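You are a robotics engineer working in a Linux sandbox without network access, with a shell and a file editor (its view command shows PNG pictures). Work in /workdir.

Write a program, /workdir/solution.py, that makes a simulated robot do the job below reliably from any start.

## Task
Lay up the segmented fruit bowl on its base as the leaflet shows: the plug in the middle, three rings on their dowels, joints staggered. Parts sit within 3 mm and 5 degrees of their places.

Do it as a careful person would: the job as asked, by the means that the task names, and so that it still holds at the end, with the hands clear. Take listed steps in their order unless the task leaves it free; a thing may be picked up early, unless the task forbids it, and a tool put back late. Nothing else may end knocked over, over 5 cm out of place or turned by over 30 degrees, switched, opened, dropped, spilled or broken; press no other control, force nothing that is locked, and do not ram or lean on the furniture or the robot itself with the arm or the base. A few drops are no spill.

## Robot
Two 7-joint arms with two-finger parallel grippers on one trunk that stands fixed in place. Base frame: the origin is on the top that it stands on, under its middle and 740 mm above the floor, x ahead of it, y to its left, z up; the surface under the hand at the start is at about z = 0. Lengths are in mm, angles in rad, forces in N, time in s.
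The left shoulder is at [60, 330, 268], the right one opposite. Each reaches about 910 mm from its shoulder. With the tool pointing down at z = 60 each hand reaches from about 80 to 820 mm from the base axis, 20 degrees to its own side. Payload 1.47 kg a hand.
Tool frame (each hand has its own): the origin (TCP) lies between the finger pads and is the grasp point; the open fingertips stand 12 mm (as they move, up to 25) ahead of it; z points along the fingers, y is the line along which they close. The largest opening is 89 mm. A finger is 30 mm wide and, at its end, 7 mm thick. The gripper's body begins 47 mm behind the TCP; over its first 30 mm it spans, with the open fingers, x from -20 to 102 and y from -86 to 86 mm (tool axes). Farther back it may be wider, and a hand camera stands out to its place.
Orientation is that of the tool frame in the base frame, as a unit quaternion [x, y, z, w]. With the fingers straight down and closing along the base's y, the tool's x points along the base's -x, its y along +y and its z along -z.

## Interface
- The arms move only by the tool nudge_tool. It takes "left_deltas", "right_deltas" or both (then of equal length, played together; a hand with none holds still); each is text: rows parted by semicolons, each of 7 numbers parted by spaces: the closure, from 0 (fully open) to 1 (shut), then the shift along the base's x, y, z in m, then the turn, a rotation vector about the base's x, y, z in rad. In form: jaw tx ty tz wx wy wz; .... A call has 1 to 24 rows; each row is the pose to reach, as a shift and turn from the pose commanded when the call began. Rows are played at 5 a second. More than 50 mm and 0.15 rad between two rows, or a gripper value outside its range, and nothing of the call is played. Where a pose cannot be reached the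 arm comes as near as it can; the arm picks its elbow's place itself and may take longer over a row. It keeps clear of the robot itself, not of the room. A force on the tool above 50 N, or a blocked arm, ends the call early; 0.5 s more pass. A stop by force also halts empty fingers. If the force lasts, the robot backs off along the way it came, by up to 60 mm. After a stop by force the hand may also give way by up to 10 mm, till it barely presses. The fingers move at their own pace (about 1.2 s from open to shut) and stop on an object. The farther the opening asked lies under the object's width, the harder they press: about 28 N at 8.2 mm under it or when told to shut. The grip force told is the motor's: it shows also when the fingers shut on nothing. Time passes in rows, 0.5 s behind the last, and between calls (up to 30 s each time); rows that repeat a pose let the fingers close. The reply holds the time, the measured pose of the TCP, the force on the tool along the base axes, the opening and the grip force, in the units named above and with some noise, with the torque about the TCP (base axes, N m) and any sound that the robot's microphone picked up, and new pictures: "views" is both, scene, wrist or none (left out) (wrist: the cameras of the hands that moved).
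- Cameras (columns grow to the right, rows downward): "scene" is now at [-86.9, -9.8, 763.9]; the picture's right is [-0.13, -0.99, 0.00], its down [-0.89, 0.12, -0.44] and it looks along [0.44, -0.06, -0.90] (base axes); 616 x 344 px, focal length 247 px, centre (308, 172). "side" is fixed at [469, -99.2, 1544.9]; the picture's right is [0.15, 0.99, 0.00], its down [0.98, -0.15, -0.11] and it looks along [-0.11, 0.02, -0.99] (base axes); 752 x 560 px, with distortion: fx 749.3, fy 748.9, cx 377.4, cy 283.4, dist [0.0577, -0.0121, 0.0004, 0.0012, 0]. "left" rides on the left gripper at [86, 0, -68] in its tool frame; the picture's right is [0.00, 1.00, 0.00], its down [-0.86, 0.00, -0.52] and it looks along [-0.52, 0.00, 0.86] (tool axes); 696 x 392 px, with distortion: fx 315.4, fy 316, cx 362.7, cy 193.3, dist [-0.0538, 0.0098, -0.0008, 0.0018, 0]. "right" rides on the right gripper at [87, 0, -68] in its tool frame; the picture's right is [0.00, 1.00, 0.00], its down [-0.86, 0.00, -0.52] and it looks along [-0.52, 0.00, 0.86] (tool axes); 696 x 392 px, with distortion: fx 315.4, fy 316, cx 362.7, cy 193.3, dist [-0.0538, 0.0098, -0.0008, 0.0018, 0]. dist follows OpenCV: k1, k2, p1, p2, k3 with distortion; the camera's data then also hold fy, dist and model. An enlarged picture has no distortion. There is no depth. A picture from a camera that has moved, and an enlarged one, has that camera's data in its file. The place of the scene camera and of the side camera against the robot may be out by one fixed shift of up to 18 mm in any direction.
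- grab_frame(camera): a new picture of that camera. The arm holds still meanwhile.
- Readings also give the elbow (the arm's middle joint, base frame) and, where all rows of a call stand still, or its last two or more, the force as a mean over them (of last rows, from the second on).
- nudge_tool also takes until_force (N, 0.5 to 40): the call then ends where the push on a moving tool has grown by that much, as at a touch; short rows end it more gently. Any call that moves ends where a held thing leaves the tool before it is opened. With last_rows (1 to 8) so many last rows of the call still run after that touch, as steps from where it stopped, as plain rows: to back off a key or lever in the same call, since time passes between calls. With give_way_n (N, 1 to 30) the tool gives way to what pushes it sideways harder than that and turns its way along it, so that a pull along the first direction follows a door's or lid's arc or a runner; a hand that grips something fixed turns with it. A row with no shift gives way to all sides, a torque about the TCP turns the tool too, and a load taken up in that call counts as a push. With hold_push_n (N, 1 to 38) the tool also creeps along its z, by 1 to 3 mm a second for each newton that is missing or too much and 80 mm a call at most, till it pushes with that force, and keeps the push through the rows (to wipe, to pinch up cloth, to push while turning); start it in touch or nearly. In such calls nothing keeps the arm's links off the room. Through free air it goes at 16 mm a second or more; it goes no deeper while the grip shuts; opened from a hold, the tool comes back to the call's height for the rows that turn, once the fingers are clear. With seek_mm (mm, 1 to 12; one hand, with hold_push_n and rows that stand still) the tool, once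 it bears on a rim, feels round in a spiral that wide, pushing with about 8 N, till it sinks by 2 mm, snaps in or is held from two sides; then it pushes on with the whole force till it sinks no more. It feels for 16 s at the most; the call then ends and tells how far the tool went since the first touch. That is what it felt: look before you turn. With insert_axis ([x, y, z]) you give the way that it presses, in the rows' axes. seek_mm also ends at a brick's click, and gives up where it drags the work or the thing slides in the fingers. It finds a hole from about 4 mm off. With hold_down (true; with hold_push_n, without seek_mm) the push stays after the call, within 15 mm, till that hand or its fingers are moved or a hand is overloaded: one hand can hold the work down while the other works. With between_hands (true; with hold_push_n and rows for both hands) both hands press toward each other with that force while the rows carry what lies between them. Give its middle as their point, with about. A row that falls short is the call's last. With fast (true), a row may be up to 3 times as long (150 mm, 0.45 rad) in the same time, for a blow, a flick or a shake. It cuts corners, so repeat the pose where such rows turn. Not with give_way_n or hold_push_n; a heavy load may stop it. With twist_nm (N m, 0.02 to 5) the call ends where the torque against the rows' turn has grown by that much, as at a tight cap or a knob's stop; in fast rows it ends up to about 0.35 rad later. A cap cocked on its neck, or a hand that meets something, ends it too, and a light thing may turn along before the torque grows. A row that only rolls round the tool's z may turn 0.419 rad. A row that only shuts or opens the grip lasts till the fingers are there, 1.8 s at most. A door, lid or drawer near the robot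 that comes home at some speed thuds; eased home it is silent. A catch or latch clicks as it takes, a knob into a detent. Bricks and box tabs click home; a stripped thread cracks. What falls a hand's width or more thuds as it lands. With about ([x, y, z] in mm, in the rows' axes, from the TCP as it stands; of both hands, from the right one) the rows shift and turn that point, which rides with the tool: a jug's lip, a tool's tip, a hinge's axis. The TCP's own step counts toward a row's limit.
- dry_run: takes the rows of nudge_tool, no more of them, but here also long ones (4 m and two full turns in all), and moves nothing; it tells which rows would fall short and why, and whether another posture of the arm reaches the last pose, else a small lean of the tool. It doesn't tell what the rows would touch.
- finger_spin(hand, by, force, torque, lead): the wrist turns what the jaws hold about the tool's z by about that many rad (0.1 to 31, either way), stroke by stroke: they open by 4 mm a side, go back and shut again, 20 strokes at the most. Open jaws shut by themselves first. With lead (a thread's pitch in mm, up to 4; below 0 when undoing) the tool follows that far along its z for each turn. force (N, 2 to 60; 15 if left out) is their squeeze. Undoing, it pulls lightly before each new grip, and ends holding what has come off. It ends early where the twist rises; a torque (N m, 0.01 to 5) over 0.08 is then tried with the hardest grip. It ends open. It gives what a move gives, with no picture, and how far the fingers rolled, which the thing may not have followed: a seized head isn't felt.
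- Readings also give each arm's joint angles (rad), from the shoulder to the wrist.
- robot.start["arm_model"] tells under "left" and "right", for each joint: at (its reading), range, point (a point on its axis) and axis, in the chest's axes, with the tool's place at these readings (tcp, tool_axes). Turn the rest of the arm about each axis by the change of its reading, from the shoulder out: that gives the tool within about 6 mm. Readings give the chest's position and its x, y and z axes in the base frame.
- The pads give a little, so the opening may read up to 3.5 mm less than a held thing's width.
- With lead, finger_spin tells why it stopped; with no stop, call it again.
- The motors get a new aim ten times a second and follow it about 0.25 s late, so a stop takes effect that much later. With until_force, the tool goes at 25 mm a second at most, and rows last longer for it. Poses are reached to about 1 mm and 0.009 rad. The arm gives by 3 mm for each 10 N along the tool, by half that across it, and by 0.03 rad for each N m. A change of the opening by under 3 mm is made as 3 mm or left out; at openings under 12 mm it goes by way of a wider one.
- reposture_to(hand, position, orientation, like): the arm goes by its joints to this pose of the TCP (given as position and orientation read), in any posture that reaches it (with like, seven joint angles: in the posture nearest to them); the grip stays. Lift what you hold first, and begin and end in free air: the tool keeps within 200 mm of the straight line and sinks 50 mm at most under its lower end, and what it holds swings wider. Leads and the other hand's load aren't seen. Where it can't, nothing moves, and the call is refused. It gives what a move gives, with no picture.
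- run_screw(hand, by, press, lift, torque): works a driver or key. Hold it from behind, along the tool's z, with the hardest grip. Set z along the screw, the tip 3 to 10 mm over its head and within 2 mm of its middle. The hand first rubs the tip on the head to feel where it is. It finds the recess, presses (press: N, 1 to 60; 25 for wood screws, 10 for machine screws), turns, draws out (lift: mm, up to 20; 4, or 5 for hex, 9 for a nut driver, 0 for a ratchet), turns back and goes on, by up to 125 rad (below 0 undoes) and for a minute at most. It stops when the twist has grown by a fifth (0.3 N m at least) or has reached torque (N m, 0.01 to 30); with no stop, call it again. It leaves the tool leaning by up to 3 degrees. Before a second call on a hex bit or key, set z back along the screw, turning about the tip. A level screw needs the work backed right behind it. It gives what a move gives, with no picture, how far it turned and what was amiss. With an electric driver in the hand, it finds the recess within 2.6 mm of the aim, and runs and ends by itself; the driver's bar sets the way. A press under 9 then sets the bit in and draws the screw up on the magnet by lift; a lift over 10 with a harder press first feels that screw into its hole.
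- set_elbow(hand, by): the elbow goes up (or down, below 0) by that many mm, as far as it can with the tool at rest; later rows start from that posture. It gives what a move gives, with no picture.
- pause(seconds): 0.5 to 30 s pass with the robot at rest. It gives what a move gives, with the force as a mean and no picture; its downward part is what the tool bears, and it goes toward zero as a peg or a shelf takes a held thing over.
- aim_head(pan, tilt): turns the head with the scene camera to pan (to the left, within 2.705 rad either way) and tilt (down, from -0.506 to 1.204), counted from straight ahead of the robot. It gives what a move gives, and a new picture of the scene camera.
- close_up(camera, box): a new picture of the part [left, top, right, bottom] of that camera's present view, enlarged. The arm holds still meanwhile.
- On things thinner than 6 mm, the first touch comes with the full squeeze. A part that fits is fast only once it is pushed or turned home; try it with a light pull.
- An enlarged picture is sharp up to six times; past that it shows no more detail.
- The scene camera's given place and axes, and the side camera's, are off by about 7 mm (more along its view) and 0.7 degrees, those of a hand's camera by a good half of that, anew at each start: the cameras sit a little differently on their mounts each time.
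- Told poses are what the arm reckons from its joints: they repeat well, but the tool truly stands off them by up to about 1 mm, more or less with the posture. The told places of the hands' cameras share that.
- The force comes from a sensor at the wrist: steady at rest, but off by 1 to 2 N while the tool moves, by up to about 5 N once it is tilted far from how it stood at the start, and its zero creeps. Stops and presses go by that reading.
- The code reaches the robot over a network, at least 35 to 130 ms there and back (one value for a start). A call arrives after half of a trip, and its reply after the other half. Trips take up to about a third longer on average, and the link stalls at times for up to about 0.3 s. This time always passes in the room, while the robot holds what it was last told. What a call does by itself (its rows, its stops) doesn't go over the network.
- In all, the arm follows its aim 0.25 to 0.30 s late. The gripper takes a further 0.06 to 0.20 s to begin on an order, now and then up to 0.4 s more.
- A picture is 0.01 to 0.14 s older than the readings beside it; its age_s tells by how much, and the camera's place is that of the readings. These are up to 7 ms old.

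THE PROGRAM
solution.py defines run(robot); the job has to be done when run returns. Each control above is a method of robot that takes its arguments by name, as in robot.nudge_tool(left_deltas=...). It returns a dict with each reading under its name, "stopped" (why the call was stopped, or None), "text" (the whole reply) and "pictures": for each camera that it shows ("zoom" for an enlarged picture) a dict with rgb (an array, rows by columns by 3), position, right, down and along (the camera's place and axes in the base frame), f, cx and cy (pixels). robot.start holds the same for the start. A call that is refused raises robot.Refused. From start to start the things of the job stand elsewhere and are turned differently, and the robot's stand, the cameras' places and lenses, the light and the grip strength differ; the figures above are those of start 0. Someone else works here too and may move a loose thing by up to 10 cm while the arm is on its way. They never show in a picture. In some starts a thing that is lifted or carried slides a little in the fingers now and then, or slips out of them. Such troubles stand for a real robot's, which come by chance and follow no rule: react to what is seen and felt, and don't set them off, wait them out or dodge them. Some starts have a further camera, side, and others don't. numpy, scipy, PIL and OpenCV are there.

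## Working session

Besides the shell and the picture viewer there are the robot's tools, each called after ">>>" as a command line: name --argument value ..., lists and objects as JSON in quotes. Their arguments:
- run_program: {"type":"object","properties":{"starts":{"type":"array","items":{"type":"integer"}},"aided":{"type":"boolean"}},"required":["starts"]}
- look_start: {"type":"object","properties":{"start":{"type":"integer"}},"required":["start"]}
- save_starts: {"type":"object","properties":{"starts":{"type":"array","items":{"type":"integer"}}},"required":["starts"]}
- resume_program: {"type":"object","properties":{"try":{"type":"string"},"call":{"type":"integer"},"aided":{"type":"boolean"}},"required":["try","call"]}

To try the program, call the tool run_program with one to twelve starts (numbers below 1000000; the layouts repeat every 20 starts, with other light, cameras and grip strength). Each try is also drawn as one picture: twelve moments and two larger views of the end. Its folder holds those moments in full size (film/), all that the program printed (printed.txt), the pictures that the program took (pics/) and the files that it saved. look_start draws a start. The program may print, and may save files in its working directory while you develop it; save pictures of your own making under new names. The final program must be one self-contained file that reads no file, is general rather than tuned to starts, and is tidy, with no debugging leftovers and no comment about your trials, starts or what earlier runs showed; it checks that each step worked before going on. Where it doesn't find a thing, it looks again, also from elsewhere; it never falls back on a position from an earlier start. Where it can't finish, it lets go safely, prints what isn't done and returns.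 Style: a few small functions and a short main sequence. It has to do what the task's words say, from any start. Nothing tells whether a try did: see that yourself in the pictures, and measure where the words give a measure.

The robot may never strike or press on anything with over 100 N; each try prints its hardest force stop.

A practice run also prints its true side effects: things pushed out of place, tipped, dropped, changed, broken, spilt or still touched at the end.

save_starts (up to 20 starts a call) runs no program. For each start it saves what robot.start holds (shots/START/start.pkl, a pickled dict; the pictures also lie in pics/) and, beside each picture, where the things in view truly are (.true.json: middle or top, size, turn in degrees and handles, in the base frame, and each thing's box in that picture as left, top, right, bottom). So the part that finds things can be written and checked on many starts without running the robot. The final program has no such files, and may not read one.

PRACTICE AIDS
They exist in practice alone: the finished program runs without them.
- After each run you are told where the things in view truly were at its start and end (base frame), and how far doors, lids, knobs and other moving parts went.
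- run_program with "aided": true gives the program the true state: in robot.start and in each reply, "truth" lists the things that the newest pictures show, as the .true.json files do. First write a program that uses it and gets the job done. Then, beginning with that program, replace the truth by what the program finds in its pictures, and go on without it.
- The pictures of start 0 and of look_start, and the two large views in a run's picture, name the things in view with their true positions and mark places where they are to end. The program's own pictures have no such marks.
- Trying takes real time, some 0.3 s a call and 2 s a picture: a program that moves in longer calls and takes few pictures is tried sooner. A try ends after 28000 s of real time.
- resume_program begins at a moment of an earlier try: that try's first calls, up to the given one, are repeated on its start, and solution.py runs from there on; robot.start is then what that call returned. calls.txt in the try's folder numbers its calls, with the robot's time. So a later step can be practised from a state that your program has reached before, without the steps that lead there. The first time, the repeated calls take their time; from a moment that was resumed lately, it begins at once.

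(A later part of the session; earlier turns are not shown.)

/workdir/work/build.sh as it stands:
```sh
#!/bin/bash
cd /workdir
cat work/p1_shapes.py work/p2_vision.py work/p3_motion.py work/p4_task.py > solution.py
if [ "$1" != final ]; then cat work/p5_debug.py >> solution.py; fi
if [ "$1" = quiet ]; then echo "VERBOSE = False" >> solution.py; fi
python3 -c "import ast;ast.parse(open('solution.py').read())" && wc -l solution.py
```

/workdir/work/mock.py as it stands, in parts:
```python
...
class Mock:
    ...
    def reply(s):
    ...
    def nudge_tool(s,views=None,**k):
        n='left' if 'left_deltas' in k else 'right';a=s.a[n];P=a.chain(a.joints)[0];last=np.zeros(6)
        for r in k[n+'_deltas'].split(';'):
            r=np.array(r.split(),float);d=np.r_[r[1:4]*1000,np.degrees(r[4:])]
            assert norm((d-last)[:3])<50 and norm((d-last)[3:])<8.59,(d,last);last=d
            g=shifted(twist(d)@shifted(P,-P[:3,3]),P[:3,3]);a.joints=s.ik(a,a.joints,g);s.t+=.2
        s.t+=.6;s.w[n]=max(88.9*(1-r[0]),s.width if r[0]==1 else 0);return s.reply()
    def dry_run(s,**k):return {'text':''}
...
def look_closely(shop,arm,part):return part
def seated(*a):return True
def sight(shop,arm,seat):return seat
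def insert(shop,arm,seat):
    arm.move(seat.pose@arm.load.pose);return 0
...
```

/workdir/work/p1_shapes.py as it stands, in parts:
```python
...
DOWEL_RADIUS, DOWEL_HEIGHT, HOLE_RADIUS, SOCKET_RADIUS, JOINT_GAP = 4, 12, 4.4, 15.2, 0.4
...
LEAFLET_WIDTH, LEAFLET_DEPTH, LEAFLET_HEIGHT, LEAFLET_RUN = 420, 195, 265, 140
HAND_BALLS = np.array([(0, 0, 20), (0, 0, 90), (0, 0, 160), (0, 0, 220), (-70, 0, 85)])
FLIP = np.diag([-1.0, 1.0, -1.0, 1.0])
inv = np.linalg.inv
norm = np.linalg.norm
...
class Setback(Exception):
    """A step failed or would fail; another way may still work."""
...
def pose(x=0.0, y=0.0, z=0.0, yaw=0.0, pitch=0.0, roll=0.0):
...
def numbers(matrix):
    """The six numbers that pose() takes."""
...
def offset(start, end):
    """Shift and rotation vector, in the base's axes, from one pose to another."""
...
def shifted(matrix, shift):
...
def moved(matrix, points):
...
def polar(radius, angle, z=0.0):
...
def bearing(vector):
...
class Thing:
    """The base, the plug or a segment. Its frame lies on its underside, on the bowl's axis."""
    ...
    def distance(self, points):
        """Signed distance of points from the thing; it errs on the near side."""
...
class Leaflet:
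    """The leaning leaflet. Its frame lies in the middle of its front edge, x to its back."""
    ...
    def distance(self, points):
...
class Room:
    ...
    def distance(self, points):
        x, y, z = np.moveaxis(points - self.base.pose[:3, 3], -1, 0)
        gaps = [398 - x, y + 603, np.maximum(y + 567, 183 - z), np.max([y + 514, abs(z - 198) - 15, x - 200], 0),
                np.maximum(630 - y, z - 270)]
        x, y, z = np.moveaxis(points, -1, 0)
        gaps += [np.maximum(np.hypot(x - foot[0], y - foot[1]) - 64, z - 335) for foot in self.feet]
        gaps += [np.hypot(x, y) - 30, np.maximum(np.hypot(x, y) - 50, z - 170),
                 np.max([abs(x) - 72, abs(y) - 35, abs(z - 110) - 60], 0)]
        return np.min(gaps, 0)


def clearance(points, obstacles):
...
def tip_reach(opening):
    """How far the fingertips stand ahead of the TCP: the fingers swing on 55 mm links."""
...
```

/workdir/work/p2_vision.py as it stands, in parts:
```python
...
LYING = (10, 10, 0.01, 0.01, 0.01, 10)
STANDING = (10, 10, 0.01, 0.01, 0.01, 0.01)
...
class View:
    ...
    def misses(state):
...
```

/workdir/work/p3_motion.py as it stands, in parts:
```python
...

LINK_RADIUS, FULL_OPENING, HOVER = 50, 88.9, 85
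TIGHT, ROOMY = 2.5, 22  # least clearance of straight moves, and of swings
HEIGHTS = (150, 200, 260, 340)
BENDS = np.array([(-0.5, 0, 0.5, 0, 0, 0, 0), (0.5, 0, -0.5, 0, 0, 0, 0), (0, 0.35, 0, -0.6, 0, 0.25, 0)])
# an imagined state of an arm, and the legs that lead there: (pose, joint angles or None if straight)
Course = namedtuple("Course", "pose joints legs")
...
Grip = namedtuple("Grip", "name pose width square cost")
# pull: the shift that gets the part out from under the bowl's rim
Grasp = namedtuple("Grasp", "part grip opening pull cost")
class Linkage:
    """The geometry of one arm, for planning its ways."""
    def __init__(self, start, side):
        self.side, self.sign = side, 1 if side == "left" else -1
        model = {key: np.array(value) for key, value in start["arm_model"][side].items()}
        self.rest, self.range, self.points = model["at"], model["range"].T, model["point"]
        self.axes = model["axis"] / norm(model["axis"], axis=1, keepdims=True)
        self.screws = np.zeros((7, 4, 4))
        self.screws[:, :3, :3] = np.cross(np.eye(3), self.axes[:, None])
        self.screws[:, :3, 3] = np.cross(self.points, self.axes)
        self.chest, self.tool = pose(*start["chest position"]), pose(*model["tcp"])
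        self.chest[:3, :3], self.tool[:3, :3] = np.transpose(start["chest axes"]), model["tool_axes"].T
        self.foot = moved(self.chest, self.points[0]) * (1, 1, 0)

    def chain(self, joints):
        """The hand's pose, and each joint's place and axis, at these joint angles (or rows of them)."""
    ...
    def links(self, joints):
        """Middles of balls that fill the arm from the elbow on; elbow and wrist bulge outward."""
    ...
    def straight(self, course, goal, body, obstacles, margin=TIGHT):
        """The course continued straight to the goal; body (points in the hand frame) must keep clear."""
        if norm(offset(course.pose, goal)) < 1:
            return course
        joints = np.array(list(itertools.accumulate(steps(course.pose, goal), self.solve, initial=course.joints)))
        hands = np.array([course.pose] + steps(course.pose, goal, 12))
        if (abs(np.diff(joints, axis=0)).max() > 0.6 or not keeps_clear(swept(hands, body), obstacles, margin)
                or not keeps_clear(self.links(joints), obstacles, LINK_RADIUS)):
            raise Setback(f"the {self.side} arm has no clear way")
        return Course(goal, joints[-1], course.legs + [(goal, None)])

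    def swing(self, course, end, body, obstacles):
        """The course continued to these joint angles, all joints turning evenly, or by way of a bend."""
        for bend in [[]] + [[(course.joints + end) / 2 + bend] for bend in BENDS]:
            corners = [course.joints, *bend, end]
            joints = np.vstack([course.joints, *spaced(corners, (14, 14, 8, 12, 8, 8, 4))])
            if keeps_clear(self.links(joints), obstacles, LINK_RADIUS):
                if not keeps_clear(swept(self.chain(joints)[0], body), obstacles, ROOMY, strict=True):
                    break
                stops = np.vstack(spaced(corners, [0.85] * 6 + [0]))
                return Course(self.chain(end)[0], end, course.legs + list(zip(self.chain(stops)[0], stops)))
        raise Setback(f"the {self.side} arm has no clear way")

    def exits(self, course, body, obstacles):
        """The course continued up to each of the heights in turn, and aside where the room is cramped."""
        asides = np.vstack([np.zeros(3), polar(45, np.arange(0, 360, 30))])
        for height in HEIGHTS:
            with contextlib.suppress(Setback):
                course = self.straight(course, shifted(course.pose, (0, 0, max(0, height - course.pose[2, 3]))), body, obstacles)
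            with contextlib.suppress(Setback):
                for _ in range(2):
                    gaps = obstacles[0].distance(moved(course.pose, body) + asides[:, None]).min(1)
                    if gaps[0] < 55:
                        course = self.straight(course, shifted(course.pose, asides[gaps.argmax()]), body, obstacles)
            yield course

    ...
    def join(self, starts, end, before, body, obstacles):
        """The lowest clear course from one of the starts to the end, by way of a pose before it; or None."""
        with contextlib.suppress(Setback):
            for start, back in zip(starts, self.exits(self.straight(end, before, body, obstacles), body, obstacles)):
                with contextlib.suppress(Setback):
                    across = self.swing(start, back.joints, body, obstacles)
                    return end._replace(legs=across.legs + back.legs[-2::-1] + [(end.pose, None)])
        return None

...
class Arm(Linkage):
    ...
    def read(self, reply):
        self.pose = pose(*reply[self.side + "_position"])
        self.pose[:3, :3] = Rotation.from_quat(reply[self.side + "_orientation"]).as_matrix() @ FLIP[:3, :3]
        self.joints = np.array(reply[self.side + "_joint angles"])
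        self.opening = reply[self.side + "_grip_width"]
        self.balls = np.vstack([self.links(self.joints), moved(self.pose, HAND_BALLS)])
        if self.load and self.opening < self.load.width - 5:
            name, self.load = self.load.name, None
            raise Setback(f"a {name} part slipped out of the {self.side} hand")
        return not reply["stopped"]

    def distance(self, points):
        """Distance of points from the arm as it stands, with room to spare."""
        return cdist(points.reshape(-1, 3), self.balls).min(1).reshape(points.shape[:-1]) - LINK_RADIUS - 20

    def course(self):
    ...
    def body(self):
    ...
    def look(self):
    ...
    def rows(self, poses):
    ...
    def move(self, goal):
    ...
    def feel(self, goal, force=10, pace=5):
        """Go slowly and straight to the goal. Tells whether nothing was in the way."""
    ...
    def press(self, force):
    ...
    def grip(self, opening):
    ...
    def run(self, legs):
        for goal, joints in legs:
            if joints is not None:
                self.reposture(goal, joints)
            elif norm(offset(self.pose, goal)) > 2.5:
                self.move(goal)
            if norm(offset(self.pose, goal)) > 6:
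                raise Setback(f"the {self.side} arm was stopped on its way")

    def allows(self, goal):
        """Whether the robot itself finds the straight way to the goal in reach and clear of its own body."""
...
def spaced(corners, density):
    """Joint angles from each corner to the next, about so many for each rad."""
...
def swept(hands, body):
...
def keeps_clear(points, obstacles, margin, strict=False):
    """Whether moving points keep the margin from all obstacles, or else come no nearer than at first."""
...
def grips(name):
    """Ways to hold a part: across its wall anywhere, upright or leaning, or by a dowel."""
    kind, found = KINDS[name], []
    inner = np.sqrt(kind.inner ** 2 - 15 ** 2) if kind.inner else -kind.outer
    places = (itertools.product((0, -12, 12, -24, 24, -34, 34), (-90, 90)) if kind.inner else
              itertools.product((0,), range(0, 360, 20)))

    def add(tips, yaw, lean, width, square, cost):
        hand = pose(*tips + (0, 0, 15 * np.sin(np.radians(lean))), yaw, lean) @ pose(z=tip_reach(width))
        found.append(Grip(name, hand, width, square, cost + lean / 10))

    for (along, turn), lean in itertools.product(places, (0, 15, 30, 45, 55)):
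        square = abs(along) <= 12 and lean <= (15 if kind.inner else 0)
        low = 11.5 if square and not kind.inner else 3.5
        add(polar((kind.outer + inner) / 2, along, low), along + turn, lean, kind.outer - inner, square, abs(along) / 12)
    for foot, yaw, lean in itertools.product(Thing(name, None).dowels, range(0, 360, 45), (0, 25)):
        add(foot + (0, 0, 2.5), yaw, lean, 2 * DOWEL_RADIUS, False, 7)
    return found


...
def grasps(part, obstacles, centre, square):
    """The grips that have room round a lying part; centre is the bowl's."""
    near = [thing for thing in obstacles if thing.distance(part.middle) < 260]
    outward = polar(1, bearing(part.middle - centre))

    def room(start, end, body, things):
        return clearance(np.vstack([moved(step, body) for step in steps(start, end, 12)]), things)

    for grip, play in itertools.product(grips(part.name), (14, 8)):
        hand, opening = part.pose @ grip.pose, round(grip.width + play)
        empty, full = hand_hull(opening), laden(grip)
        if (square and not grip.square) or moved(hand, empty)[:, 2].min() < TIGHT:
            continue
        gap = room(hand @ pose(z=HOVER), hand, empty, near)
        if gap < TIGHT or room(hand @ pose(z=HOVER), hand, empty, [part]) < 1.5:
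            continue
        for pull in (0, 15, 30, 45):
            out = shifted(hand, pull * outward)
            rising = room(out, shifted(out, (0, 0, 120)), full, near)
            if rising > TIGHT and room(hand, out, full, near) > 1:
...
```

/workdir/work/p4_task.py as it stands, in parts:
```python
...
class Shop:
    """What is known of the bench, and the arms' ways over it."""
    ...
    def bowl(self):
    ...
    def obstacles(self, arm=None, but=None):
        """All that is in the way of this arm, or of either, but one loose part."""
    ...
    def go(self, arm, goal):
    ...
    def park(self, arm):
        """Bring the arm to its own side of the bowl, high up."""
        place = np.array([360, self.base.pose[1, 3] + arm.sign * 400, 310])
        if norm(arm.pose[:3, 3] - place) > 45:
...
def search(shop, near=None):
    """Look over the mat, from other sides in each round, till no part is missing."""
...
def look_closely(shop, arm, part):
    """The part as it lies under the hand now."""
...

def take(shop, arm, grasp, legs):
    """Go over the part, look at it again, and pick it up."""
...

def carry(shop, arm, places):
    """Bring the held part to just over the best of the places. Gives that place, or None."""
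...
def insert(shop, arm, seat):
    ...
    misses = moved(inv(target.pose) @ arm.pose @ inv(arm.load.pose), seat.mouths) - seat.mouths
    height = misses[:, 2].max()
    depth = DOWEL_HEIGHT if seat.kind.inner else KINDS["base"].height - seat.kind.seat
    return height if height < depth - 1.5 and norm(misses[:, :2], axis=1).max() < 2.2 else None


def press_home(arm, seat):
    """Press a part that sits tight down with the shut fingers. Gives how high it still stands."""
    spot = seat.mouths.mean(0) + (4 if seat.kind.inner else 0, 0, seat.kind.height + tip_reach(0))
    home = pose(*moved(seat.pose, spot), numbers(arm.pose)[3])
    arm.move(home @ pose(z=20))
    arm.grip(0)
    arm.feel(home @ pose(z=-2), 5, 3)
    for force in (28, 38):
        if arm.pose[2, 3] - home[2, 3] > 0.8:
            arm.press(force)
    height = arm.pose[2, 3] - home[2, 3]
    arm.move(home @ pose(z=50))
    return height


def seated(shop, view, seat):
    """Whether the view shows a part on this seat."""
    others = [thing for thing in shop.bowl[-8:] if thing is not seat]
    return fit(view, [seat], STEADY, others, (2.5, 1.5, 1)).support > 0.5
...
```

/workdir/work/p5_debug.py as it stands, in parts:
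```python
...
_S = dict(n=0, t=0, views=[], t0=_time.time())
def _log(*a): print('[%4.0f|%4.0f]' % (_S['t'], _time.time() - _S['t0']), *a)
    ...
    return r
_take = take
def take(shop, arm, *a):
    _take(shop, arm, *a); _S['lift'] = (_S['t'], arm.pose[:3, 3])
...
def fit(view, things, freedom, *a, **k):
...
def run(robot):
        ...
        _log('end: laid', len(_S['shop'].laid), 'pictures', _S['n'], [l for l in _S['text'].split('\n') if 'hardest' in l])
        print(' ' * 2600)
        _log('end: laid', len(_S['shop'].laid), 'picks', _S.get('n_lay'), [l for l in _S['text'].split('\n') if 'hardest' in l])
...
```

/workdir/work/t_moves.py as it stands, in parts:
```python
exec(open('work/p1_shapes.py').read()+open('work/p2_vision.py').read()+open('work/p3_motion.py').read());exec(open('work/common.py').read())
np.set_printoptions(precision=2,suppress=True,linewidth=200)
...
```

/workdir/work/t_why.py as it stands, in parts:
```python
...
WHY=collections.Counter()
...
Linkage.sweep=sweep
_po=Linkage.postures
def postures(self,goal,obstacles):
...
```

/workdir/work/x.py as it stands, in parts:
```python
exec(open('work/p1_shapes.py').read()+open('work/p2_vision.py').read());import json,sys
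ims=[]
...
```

View /workdir/work/a.png

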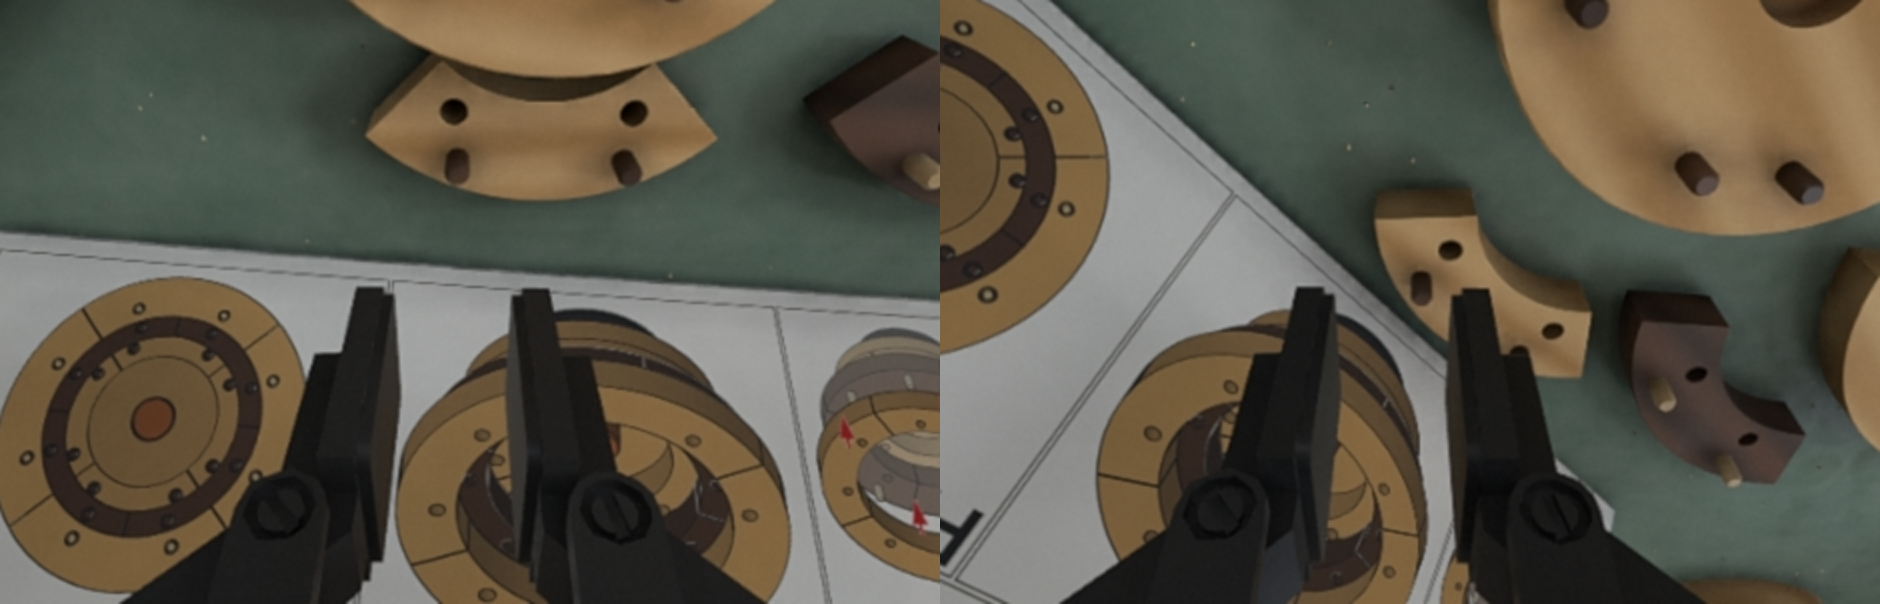

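```bash
cd /workdir/work && python3 - <<'EOF'
def rep(a,b):
    global s
    assert s.count(a)==1,a
    s=s.replace(a,b)
s=open('p1_shapes.py').read()
rep('''        gaps += [np.hypot(x, y) - 30, np.maximum(np.hypot(x, y) - 50, z - 170),
                 np.max([abs(x) - 72, abs(y) - 35, abs(z - 110) - 60], 0)]
''','''        gaps += [np.hypot(x + 0.15 * (z - 110), y) - 25, np.maximum(np.hypot(x, y) - 51, z - 78),
                 np.max([abs(x) - 71, abs(y) - 29, abs(z - 93) - 21], 0)]
''')
rep("HAND_BALLS = np.array([(0, 0, 20), (0, 0, 90), (0, 0, 160), (0, 0, 220), (-70, 0, 85)])\n","")
open('p1_shapes.py','w').write(s)

s=open('p3_motion.py').read()
rep("LINK_RADIUS, FULL_OPENING, HOVER = 50, 88.9, 85\n","LINK_RADIUS, FULL_OPENING, HOVER = 50, 88.9, 85\nBERTH = 142  # what the robot keeps free round the middle line of the other arm\n")
rep('''        self.balls = np.vstack([self.links(self.joints), moved(self.pose, HAND_BALLS)])
''','''        bends = [*self.chain(self.joints)[1][[0, 3, 5, 6]], (self.pose @ pose(z=80))[:3, 3]]
        self.line = np.vstack([np.linspace(start, end, 6) for start, end in zip(bends, bends[1:])])
''')
rep('''        """Distance of points from the arm as it stands, with room to spare."""
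        return cdist(points.reshape(-1, 3), self.balls).min(1).reshape(points.shape[:-1]) - LINK_RADIUS - 20
''','''        """Distance of points from the berth round the arm as it stands."""
        return cdist(points.reshape(-1, 3), self.line).min(1).reshape(points.shape[:-1]) - BERTH
''')
rep('''        self.foot = moved(self.chest, self.points[0]) * (1, 1, 0)
''','''        self.foot = moved(self.chest, self.points[0]) * (1, 1, 0)
        self.barred = []  # poses that the robot fell short of
''')
rep('''        if (abs(np.diff(joints, axis=0)).max() > 0.6 or not keeps_clear(swept(hands, body), obstacles, margin)
''','''        if (abs(np.diff(joints, axis=0)).max() > 0.6 or any(norm(offset(goal, bar)) < 25 for bar in self.barred)
                or not keeps_clear(swept(hands, body), obstacles, margin)
''')
rep('''            if norm(offset(self.pose, goal)) > 6:
''','''            if norm(offset(self.pose, goal)) > 6:
                self.barred.append(goal)
''')
rep('''                    gaps = obstacles[0].distance(moved(course.pose, body) + asides[:, None]).min(1)
                    if gaps[0] < 55:
''','''                    hands = moved(course.pose, body) + asides[:, None]
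                    gaps = np.minimum(clearance(hands, obstacles[:2]), clearance(hands, obstacles[2:3]) + 20)
                    if gaps[0] < 55:
''')
open('p3_motion.py','w').write(s)

s=open('p4_task.py').read()
rep("np.array([360, self.base.pose[1, 3] + arm.sign * 400, 310])","np.array([470, self.base.pose[1, 3] + arm.sign * 400, 320])")
a=s.index("def take(");b=s.index("def carry(")
s=s[:a]+'''def between_fingers(shop, arm, part):
    """Whether the part still lies where the open fingers have come down; corrects its pose."""
    seen = fit(arm.look(), [part], LYING if part.kind.inner else STANDING, shop.bowl[:1], (2.5, 1.5, 1))
    if seen.support < 0.5 or norm(Thing(part.name, seen.pose).middle - part.middle) > 3:
        return False
    part.pose = seen.pose
    return True


def take(shop, arm, grasp, legs):
    """Go over the part, look at it again, and pick it up."""
    shop.tried.append(grasp.part.pose @ grasp.grip.pose)
    arm.grip(grasp.opening)
    arm.run(legs)
    part = look_closely(shop, arm, grasp.part)
    hand = part.pose @ grasp.grip.pose
    arm.straight(arm.course(), hand, arm.body(), shop.obstacles(arm, part), 1.5)
    if not arm.allows(hand):
        raise Setback("the robot is in its own way")
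    arm.move(hand @ pose(z=HOVER - 25))
    if arm.feel(hand) and between_fingers(shop, arm, part):
        arm.grip(0)
        if -4.5 < arm.opening - grasp.grip.width < 2:
            shop.loose.remove(part)
            arm.load = grasp.grip._replace(pose=inv(part.pose) @ arm.pose)
            if grasp.pull.any():
                arm.feel(shifted(arm.pose, grasp.pull + (0, 0, 0.5)))
            arm.feel(shifted(arm.pose, (0, 0, 45)), 15)
            return
        arm.grip(grasp.opening)
    arm.move(hand @ pose(z=HOVER))
    look_closely(shop, arm, part)
    raise Setback(f"a {part.name} part was not gripped")


'''+s[b:]
rep('''    height = misses[:, 2].max()
''','''    height = misses[:, 2].mean()
''')
rep('''    return height if height < depth - 1.5 and norm(misses[:, :2], axis=1).max() < 2.2 else None
''','''    entered = height < depth - 1.3 and np.ptp(misses[:, 2]) < 2.5 and norm(misses[:, :2], axis=1).max() < 2.2
    return height if entered else None
''')
a=s.index("def press_home(");b=s.index("def seated(")
s=s[:a]+'''def press_home(arm, seat):
    """Press a part that sits tight down with the shut fingers. Gives how high it is then felt to stand."""
    spot = seat.mouths.mean(0) + (4 if seat.kind.inner else 0, 0, seat.kind.height + tip_reach(0))
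    home = pose(*moved(seat.pose, spot), numbers(arm.pose)[3])
    arm.move(home @ pose(z=22))
    arm.grip(0)
    for force in (28, 38, 38, None):
        arm.feel(home @ pose(z=-5), 4, 2)
        height = arm.pose[2, 3] - home[2, 3]
        if height < 1.2 or force is None:
            break
        arm.press(force)
        arm.move(arm.pose @ pose(z=25))
    arm.move(home @ pose(z=55))
    return height


'''+s[b:]
open('p4_task.py','w').write(s)
s=open('mock.py').read()
rep("def seated(*a):return True\n","def seated(*a):return True\ndef between_fingers(*a):return True\n")
rep("s.w[n]=max(88.9*(1-r[0]),s.width if r[0]==1 else 0);return s.reply()","s.w[n]=max(88.9*(1-r[0]),s.width if r[0]==1 else 0);return s.reply()")
open('mock.py','w').write(s)
s=open('p5_debug.py').read()
rep("_take = take\n","""_between = between_fingers
def between_fingers(shop, arm, part):
    m = part.middle; r = _between(shop, arm, part)
    if not r or _S['sup'] < 0.65 or norm(part.middle - m) > 1.5: _log('   between', _S['n'], r, '%.2f' % _S['sup'], part.middle - m)
    return r
_take = take
""")
rep("print(' ' * 2600)","print('\\n' * 1)")
open('p5_debug.py','w').write(s)
EOF
(timeout 400 python3 t_why.py 0 1 2 4 5 6 7 8 11 13 > o1.txt 2>&1 &) ; timeout 400 python3 t_why.py 9 10 12 14 15 16 17 18 19 3 > o2.txt 2>&1; sleep 15; cut -c1-220 o1.txt o2.txt | grep -v "False [0-2]s True" | uniq -c | head -50
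```

```text
      1 Traceback (most recent call last):
      1   File "/workdir/work/t_why.py", line 4, in <module>
      1     _sw=Linkage.sweep
      1         ^^^^^^^^^^^^^
      1 AttributeError: type object 'Linkage' has no attribute 'sweep'
      1 Traceback (most recent call last):
      1   File "/workdir/work/t_why.py", line 4, in <module>
      1     _sw=Linkage.sweep
      1         ^^^^^^^^^^^^^
      1 AttributeError: type object 'Linkage' has no attribute 'sweep'
```

```bash
cd /workdir/work && sed -i "s/print('\\\\n' \* 1)/print(' ' * 2600)/" p5_debug.py && grep -c "2600" p5_debug.py && python3 - <<'EOF'
s=open('t_why.py').read()
a=s.index("_sw=Linkage.sweep");b=s.index("_po=Linkage")
s=s[:a]+'''_kc=keeps_clear
def keeps_clear(points,obstacles,margin,strict=False):
    if _kc(points,obstacles,margin,strict):return True
    o=next(o for o in obstacles if not _kc(points,[o],margin,strict))
    WHY[f"m{margin} {getattr(o,'name',getattr(o,'side',type(o).__name__))}"]+=1;return False
'''+s[b:]
open('t_why.py','w').write(s)
EOF
cat > all.sh <<'EOF'
cd /workdir/work
timeout 500 python3 t_why.py 0 1 2 4 5 6 7 8 11 13 > o1.txt 2>&1 &
timeout 500 python3 t_why.py 9 10 12 14 15 16 17 18 19 3 > o2.txt 2>&1; wait
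cut -c1-${1:-200} o1.txt o2.txt | grep -v "False [0-2]s True" | uniq -c | head -50
EOF
bash all.sh
```

```text
1
      1 0 cpu 18 robot 511 dev 94 sink 8 FETCH medium[440. -61.] r phi-24 lean0 w38 o52 p15 c3.0; FETCH medium[ 422. -218.] r phi0 lean0 w38 o52 p0 c0.0; FETCH plug[ 212. -213.] l phi0 lean15 w30 o44 p0 c1.5;
      1    False 1s False [('small', array([103.,  29.]))] 256 {}
      1 Not done: no small part was found within reach
      1 1 cpu 4 robot 126 dev 79 sink 0 
      1 the right arm has no clear way
      1 2 cpu 17 robot 411 dev 139 sink 3 FETCH small[ 170. -207.] l phi-23 lean30 w38 o52 p0 c4.0
      1 4 cpu 16 robot 454 dev 138 sink 10 FETCH large[321. 194.] l phi0 lean0 w33 o47 p15 c1.5; FETCH small[ 66. 200.] l phi26 lean25 w8 o22 p0 c9.5; FETCH small[ 207. -325.] r phi13 lean30 w38 o52 p0 c5.0
      1    False 2s False [('small', array([  97., -184.]))] 279 {'m50 Room': 101, 'r reach': 98, 'r links': 20, 'l links': 2, 'm2.5 right': 2}
      1 Not done: no small part was found within reach
      1 5 cpu 5 robot 133 dev 54 sink 0 
      1 6 cpu 9 robot 380 dev 132 sink 24 
      1 7 cpu 10 robot 396 dev 89 sink 3 FETCH small[462. 120.] l phi-23 lean0 w8 o22 p0 c7.0
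      1 8 cpu 12 robot 443 dev 70 sink 6 FETCH small[151. 222.] l phi11 lean30 w38 o52 p0 c3.0; FETCH small[ 135. -194.] l phi-15 lean25 w8 o22 p0 c9.5
      1   go left [ 470.  507.  320. -157.    0.    0.] {'m22 Leaflet': 16, 'm2.5 right': 4}
      1 the left arm has no clear way
      1   go left [ 470.  507.  320. -157.    0.    0.] {'m22 Leaflet': 16, 'm2.5 right': 4}
      1 the left arm has no clear way
      1   go left [ 470.  507.  320. -157.    0.    0.] {'m22 Leaflet': 16, 'm2.5 right': 4}
      1 the left arm has no clear way
      1   go left [ 470.  507.  320. -157.    0.    0.] {'m22 Leaflet': 16, 'm2.5 right': 4}
      1 the left arm has no clear way
      1   go left [ 470.  507.  320. -157.    0.    0.] {'m22 Leaflet': 16, 'm2.5 right': 4}
      1 the left arm has no clear way
      1   go left [ 470.  507.  320. -157.    0.    0.] {'m22 Leaflet': 16, 'm2.5 right': 4}
      1 the left arm has no clear way
      1   go left [ 470.  507.  320. -157.    0.    0.] {'m22 Leaflet': 16, 'm2.5 right': 4}
      1 the left arm has no clear way
      1   go left [ 470.  507.  320. -157.    0.    0.] {'m22 Leaflet': 16, 'm2.5 right': 4}
      1 the left arm has no clear way
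      1   go left [ 470.  507.  320. -157.    0.    0.] {'m22 Leaflet': 16, 'm2.5 right': 4}
      1 the left arm has no clear way
      1   go left [ 470.  507.  320. -157.    0.    0.] {'m22 Leaflet': 16, 'm2.5 right': 4}
      1 the left arm has no clear way
      1   go left [ 470.  507.  320. -157.    0.    0.] {'m22 Leaflet': 16, 'm2.5 right': 4}
      1 the left arm has no clear way
      1   go left [ 470.  507.  320. -157.    0.    0.] {'m22 Leaflet': 16, 'm2.5 right': 4}
      1 the left arm has no clear way
      1   go left [ 470.  507.  320. -157.    0.    0.] {'m22 Leaflet': 16, 'm2.5 right': 4}
      1 the left arm has no clear way
      1   go left [ 470.  507.  320. -157.    0.    0.] {'m22 Leaflet': 16, 'm2.5 right': 4}
      1 the left arm has no clear way
      1   go left [ 470.  507.  320. -157.    0.    0.] {'m22 Leaflet': 16, 'm2.5 right': 4}
      1 the left arm has no clear way
      1   go left [ 470.  507.  320. -157.    0.    0.] {'m22 Leaflet': 16, 'm2.5 right': 4}
      1 the left arm has no clear way
      1   go left [ 470.  507.  320. -157.    0.    0.] {'m22 Leaflet': 16, 'm2.5 right': 4}
      1 the left arm has no clear way
      1   go left [ 470.  507.  320. -157.    0.    0.] {'m22 Leaflet': 16, 'm2.5 right': 4}
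      1 the left arm has no clear way
      1   go left [ 470.  507.  320. -157.    0.    0.] {'m22 Leaflet': 16, 'm2.5 right': 4}
```

```bash
cd /workdir/work && cat > e_self.py <<'EOF'

def run(robot):
    import re
    np.set_printoptions(precision=2, suppress=True, linewidth=200)
    shop=Shop(robot);shop.base.pose=pose(350,-193);shop.leaflet=Leaflet(shop.base.pose@pose(160),672)
    L,R=shop.arms
    shop.go(R,pose(500,-520,310,170))
    def probe(foot,az,z,yaw,lean,tag):
        P=[pose(*(foot+polar(r,az,z)),yaw,lean) for r in range(250,111,-6)][:24]
        t=robot.dry_run(**L.rows(P))['text'];m=re.search(r'row (\d+): ([^;]*); short by ([\d.]+) mm',t)
        return '%s:%s'%(tag,'%.0f%s'%(250-6*(int(m[1])-1)+0*float(m[3]),{'other':'o','body':'b','itself':'s'}.get(next((w for w in('other','body','itself') if w in m[2]),''),'?'+m[2][:30])) if m else 'ok')
    for az in (45,80):
      for yaw in (az+180,az+90,az,az-90):
        if 60<(yaw+80)%360<330 or az==45:
            shop.go(L,pose(280,-90,230,yaw if 40<(yaw+62)%360<320 else yaw+45))
            print('other foot az',az,'cam dir rel',(yaw+180-az)%360,[probe(R.foot,az,z,yaw,0,z) for z in (25,70,110,150,220)],[probe(R.foot,az,25,yaw,l,'lean%d'%l) for l in (15,30)])
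    for az in (-60,):
      for yaw in (az+180,az+90,az-90,az+50):
        shop.go(L,pose(*(L.foot+polar(300,az,200)),yaw))
        print('own foot cam dir rel',(yaw+180-az)%360,[probe(L.foot,az,z,yaw,0,z) for z in (25,110,200)],[probe(L.foot,az,25,yaw,l,'lean%d'%l) for l in (-30,15,30)])
    print(' '*2600)
EOF
cat p1_shapes.py p2_vision.py p3_motion.py p4_task.py e_self.py > ../solution.py
```

```text
(no output)
```

>>> resume_program --try "015_start1" --call 0

```text
refused: call: 1 to 16 in that try
```

>>> resume_program --try "015_start1" --call 1

```text
start 1: the program ran to its end; ended at 49 s after 85 calls; force stops 0; side effects: none; picture: runs/016_start1/film.png
truly, at the start (base frame, mm): yew plug middle [249.0, -18.0, 13.0], turned 73.0 degrees; small birch segment middle [97.0, 31.0, 16.0], turned -15.0 degrees; small birch segment middle [396.0, 213.0, 16.0], turned -10.0 degrees; small birch segment middle [271.0, -488.0, 16.0], turned 93.0 degrees; small birch segment middle [362.0, -383.0, 16.0], turned -129.0 degrees; medium walnut segment middle [296.0, 203.0, 16.0], turned 1.0 degrees; medium walnut segment middle [447.0, 15.0, 16.0], turned -8.0 degrees; medium walnut segment middle [168.0, -170.0, 16.0], turned 137.0 degrees; medium walnut segment middle [430.0, -556.0, 16.0], turned -116.0 degrees; large birch segment middle [334.0, -20.0, 10.0], turned 19.0 degrees; large birch segment middle [585.0, 175.0, 10.0], turned -119.0 degrees; large birch segment middle [206.0, -392.0, 10.0], turned 106.0 degrees; large birch segment middle [188.0, -686.0, 10.0], turned -20.0 degrees; bowl leaflet middle [609.0, -243.0, 133.0], turned -86.0 degrees
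truly, at the end (base frame, mm): yew plug middle [249.0, -18.0, 13.0], turned 73.0 degrees; small birch segment middle [97.0, 31.0, 16.0], turned -15.0 degrees; small birch segment middle [396.0, 213.0, 16.0], turned -10.0 degrees; small birch segment middle [271.0, -488.0, 16.0], turned 93.0 degrees; small birch segment middle [362.0, -383.0, 16.0], turned -129.0 degrees; medium walnut segment middle [296.0, 203.0, 16.0], turned 1.0 degrees; medium walnut segment middle [447.0, 15.0, 16.0], turned -8.0 degrees; medium walnut segment middle [168.0, -170.0, 16.0], turned 137.0 degrees; medium walnut segment middle [430.0, -556.0, 16.0], turned -116.0 degrees; large birch segment middle [334.0, -20.0, 10.0], turned 19.0 degrees; large birch segment middle [585.0, 175.0, 10.0], turned -119.0 degrees; large birch segment middle [206.0, -392.0, 10.0], turned 106.0 degrees; large birch segment middle [188.0, -686.0, 10.0], turned -20.0 degrees; bowl leaflet middle [609.0, -243.0, 133.0], turned -86.0 degrees
```

```bash
cd /workdir && grep -v "^ *$" $(ls -d runs/*_start1 | tail -1)/printed.txt | cut -c1-400
```

```text
other foot az 45 cam dir rel 0 ['25:172o', '70:172o', '110:172o', '150:190o', '220:190o'] ['lean15:232o', 'lean30:250o']
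other foot az 45 cam dir rel 270 ['25:172o', '70:178o', '110:184o', '150:190o', '220:220o'] ['lean15:154o', 'lean30:148b']
other foot az 45 cam dir rel 180 ['25:172o', '70:172o', '110:172o', '150:232o', '220:244o'] ['lean15:142b', 'lean30:112b']
other foot az 45 cam dir rel 90 ['25:172o', '70:172o', '110:178o', '150:190o', '220:220o'] ['lean15:160b', 'lean30:160b']
other foot az 80 cam dir rel 270 ['25:154o', '70:160o', '110:172o', '150:172o', '220:202o'] ['lean15:148b', 'lean30:148b']
other foot az 80 cam dir rel 180 ['25:166b', '70:166b', '110:166o', '150:220o', '220:226o'] ['lean15:142b', 'lean30:112b']
other foot az 80 cam dir rel 90 ['25:154o', '70:154o', '110:160o', '150:166o', '220:202o'] ['lean15:154o', 'lean30:148b']
own foot cam dir rel 0 ['25:172b', '110:124?joint 2, 4 at its end (1 is at', '200:118b'] ['lean-30:ok', 'lean15:220?joint 4 at its end (1 is at th', 'lean30:238b']
own foot cam dir rel 270 ['25:172b', '110:148b', '200:148b'] ['lean-30:142b', 'lean15:160b', 'lean30:154b']
own foot cam dir rel 90 ['25:172b', '110:148b', '200:148b'] ['lean-30:160b', 'lean15:160b', 'lean30:142b']
own foot cam dir rel 230 ['25:172b', '110:124?joint 2, 4 at its end (1 is at', '200:124b'] ['lean-30:214b', 'lean15:124b', 'lean30:118b']
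```

```bash
cd /workdir/work && python3 - <<'EOF'
def rep(a,b):
    global s
    assert s.count(a)==1,a
    s=s.replace(a,b)
s=open('p3_motion.py').read()
rep("BERTH = 142  # what the robot keeps free round the middle line of the other arm","BERTH = 132  # what the robot keeps free round the middle line of the other arm")
rep('''        bends = [*self.chain(self.joints)[1][[0, 3, 5, 6]], (self.pose @ pose(z=80))[:3, 3]]
        self.line = np.vstack([np.linspace(start, end, 6) for start, end in zip(bends, bends[1:])])
''','''        points, links = self.chain(self.joints)[1], self.links(self.joints)
        self.line = np.vstack([np.linspace(points[0], points[2], 6), links, np.linspace(points[3], links[-1], 4),
                               np.linspace(points[6], self.pose[:3, 3], 4)])
''')
a=s.index("    def swing(self");b=s.index("    def exits(self")
s=s[:a]+'''    def swing(self, course, end, body, obstacles, bend=None):
        """The course continued to these joint angles, all joints turning evenly, or with a bend halfway."""
        corners = [course.joints, end] if bend is None else [course.joints, (course.joints + end) / 2 + bend, end]
        joints = np.vstack([course.joints, *spaced(corners, (14, 14, 8, 12, 8, 8, 4))])
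        if not (keeps_clear(self.links(joints), obstacles, LINK_RADIUS)
                and keeps_clear(swept(self.chain(joints)[0], body), obstacles, ROOMY, strict=True)):
            raise Setback(f"the {self.side} arm has no clear way")
        stops = np.vstack(spaced(corners, [0.85] * 6 + [0]))
        return Course(self.chain(end)[0], end, course.legs + list(zip(self.chain(stops)[0], stops)))

'''+s[b:]
rep('''            for start, back in zip(starts, self.exits(self.straight(end, before, body, obstacles), body, obstacles)):
                with contextlib.suppress(Setback):
                    across = self.swing(start, back.joints, body, obstacles)
                    return end._replace(legs=across.legs + back.legs[-2::-1] + [(end.pose, None)])
''','''            backs = self.exits(self.straight(end, before, body, obstacles), body, obstacles)
            for start, back in zip(starts, backs):
                if clearance(np.vstack([moved(start.pose, body), moved(back.pose, body)]), obstacles) < ROOMY:
                    continue
                for bend in (None, *BENDS):
                    with contextlib.suppress(Setback):
                        across = self.swing(start, back.joints, body, obstacles, bend)
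                        return end._replace(legs=across.legs + back.legs[-2::-1] + [(end.pose, None)])
''')
rep("BENDS = np.array([(-0.5, 0, 0.5, 0, 0, 0, 0), (0.5, 0, -0.5, 0, 0, 0, 0), (0, 0.35, 0, -0.6, 0, 0.25, 0)])",
"""# changes of the joints that raise the hand, draw it in, and turn the elbow to either side
BENDS = np.array([(0, -0.1, 0, -0.25, 0, 0.3, 0), (0, -0.3, 0, 0.3, 0, 0, 0),
                  (-0.5, 0, 0.5, 0, 0, 0, 0), (0.5, 0, -0.5, 0, 0, 0, 0)])""")
rep('''    for foot, yaw, lean in itertools.product(Thing(name, None).dowels, range(0, 360, 45), (0, 25)):
        add(foot + (0, 0, 2.5), yaw, lean, 2 * DOWEL_RADIUS, False, 7)
''','''    for foot, yaw, lean in itertools.product(Thing(name, None).dowels, range(0, 360, 45), (0, 30, 45)):
        add(foot + polar(-11 if lean else 0, yaw, 2.5), yaw, lean, 2 * DOWEL_RADIUS, False, 7)
''')
rep('''    outward = polar(1, bearing(part.middle - centre))
''','''    outward = polar(1, bearing(min(part.middle - centre, part.middle, key=norm)))
''')
rep("# pull: the shift that gets the part out from under the bowl's rim","# pull: the shift that gets the part out from under the bowl's rim or the bracket of the head's pole")
open('p3_motion.py','w').write(s)
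EOF
bash all.sh
```

```text
      1 0 cpu 14 robot 476 dev 101 sink 9 FETCH medium[440. -61.] r phi-24 lean0 w38 o52 p15 c3.0; FETCH medium[ 422. -218.] r phi0 lean0 w38 o52 p0 c0.0; FETCH small[ 204. -404.] r phi11 lean30 w38 o52 p0 c3
      1 1 cpu 11 robot 385 dev 113 sink 4 FETCH large[ 198. -690.] r phi23 lean45 w33 o47 p0 c5.5
      1 the right arm has no clear way
      1 2 cpu 9 robot 364 dev 164 sink 3 
      1 4 cpu 16 robot 459 dev 142 sink 10 FETCH large[321. 194.] l phi0 lean0 w33 o47 p15 c1.5; FETCH small[ 66. 200.] r phi-52 lean55 w38 o52 p0 c8.3; FETCH small[ 207. -325.] r phi13 lean30 w38 o52 p0 c5.0
      1    True 3s False [('small', array([  97., -184.]))] 279 {'m50 Room': 135, 'r reach': 89, 'r links': 6, 'l links': 4, 'm1 right': 3, 'm2.5 right': 2}
      1 5 cpu 15 robot 395 dev 74 sink 0 FETCH small[  97. -184.] l phi21 lean30 w8 o22 p0 c10.0
      1 6 cpu 9 robot 375 dev 129 sink 1 
      1 7 cpu 10 robot 389 dev 89 sink 3 FETCH small[462. 120.] l phi-23 lean0 w8 o22 p0 c7.0
      1 8 cpu 17 robot 428 dev 70 sink 6 FETCH small[151. 222.] l phi11 lean30 w38 o52 p0 c3.0; FETCH small[ 135. -194.] l phi-11 lean30 w38 o52 p0 c3.0
      1 11 cpu 13 robot 422 dev 109 sink 16 FETCH medium[327.   5.] l phi-23 lean0 w8 o22 p15 c9.9; FETCH large[184. 400.] l phi-8 lean30 w33 o47 p0 c3.0
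      1 13 cpu 11 robot 372 dev 90 sink 3 
      1    True 3s False [('small', array([ 215., -300.]))] 297 {'r reach': 16, 'm50 Room': 9, 'm22 right': 4, 'm2.5 right': 4}
      1 9 cpu 17 robot 471 dev 118 sink 0 FETCH medium[ 320. -109.] r phi12 lean0 w38 o52 p0 c1.4; FETCH small[ 215. -300.] r phi-30 lean15 w38 o52 p0 c3.5; FETCH medium[ 51. 191.] l phi29 lean15 w38 o52 p0 c
      1 10 cpu 11 robot 378 dev 108 sink 11 
      1 12 cpu 20 robot 451 dev 101 sink 23 FETCH large[ 186. -316.] r phi13 lean45 w33 o47 p0 c7.0; FETCH medium[ 84. 188.] r phi13 lean45 w38 o52 p0 c4.5
      1 14 cpu 15 robot 433 dev 74 sink 1 FETCH medium[333.  -8.] r phi-23 lean0 w8 o22 p0 c7.0; FETCH plug[216. 316.] l phi100 lean30 w30 o44 p0 c3.0
      1 15 cpu 13 robot 439 dev 131 sink 1 FETCH plug[263. 370.] l phi20 lean15 w30 o44 p0 c1.5; FETCH small[ 203. -259.] r phi30 lean15 w38 o52 p0 c3.5
      1 16 cpu 11 robot 406 dev 70 sink 12 FETCH small[139. 217.] l phi-23 lean30 w38 o52 p0 c4.0
      1 17 cpu 15 robot 459 dev 109 sink 13 FETCH medium[ 460. -127.] r phi5 lean15 w38 o52 p15 c2.5; FETCH large[346. -51.] r phi0 lean0 w33 o47 p30 c2.0; FETCH large[  81. -515.] r phi4 lean15 w33 o47 p0 c1
      1 18 cpu 12 robot 395 dev 104 sink 18 FETCH small[ 207. -250.] l phi34 lean0 w38 o52 p0 c2.8
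      1 19 cpu 12 robot 403 dev 124 sink 4 FETCH small[ 126. -207.] l phi22 lean30 w8 o22 p0 c10.0
      1 3 cpu 14 robot 485 dev 78 sink 10 FETCH large[455.  -2.] r phi0 lean0 w33 o47 p15 c1.0; FETCH small[ 117. -192.] r phi-11 lean30 w38 o52 p0 c3.0; FETCH medium[109. 201.] l phi9 lean30 w38 o52 p0 c3.0;
```

```bash
cd /workdir/work && ./build.sh && cat > rep.py <<'EOF'
# summary of runs: python3 rep.py 017 [maxlines]
import glob,sys,re
for d in sorted(glob.glob(f'/workdir/runs/{sys.argv[1]}*')):
    L=[l.rstrip() for l in open(d+'/printed.txt') if l.strip()]
    out=[]
    for l in L:
        if re.search(r'LAY.*cost [0-4]\.|calib 4.*err 0|no choice.*True|end: laid \d+ pictures|bearings.*missing \[\]|seated\? \d+ True|fit \d+ plug',l):continue
        m=re.search(r'pressed (-?[\d.]+)',l)
        if m and -1.5<float(m[1])<1.2:continue
        if re.search(r'insert \d',l):continue
        l=re.sub(r'\|\s*\d+\]',']',l);l=re.sub(r' +',' ',l)
        if not out or out[-1]!=l:out.append(l[:170])
    n=int(sys.argv[2]) if len(sys.argv)>2 else 14
    print('==',d.split('/')[-1]);print('\n'.join(out if len(out)<=n else out[:n-3]+['...']+out[-3:]))
EOF
```

```text
1380 solution.py
```

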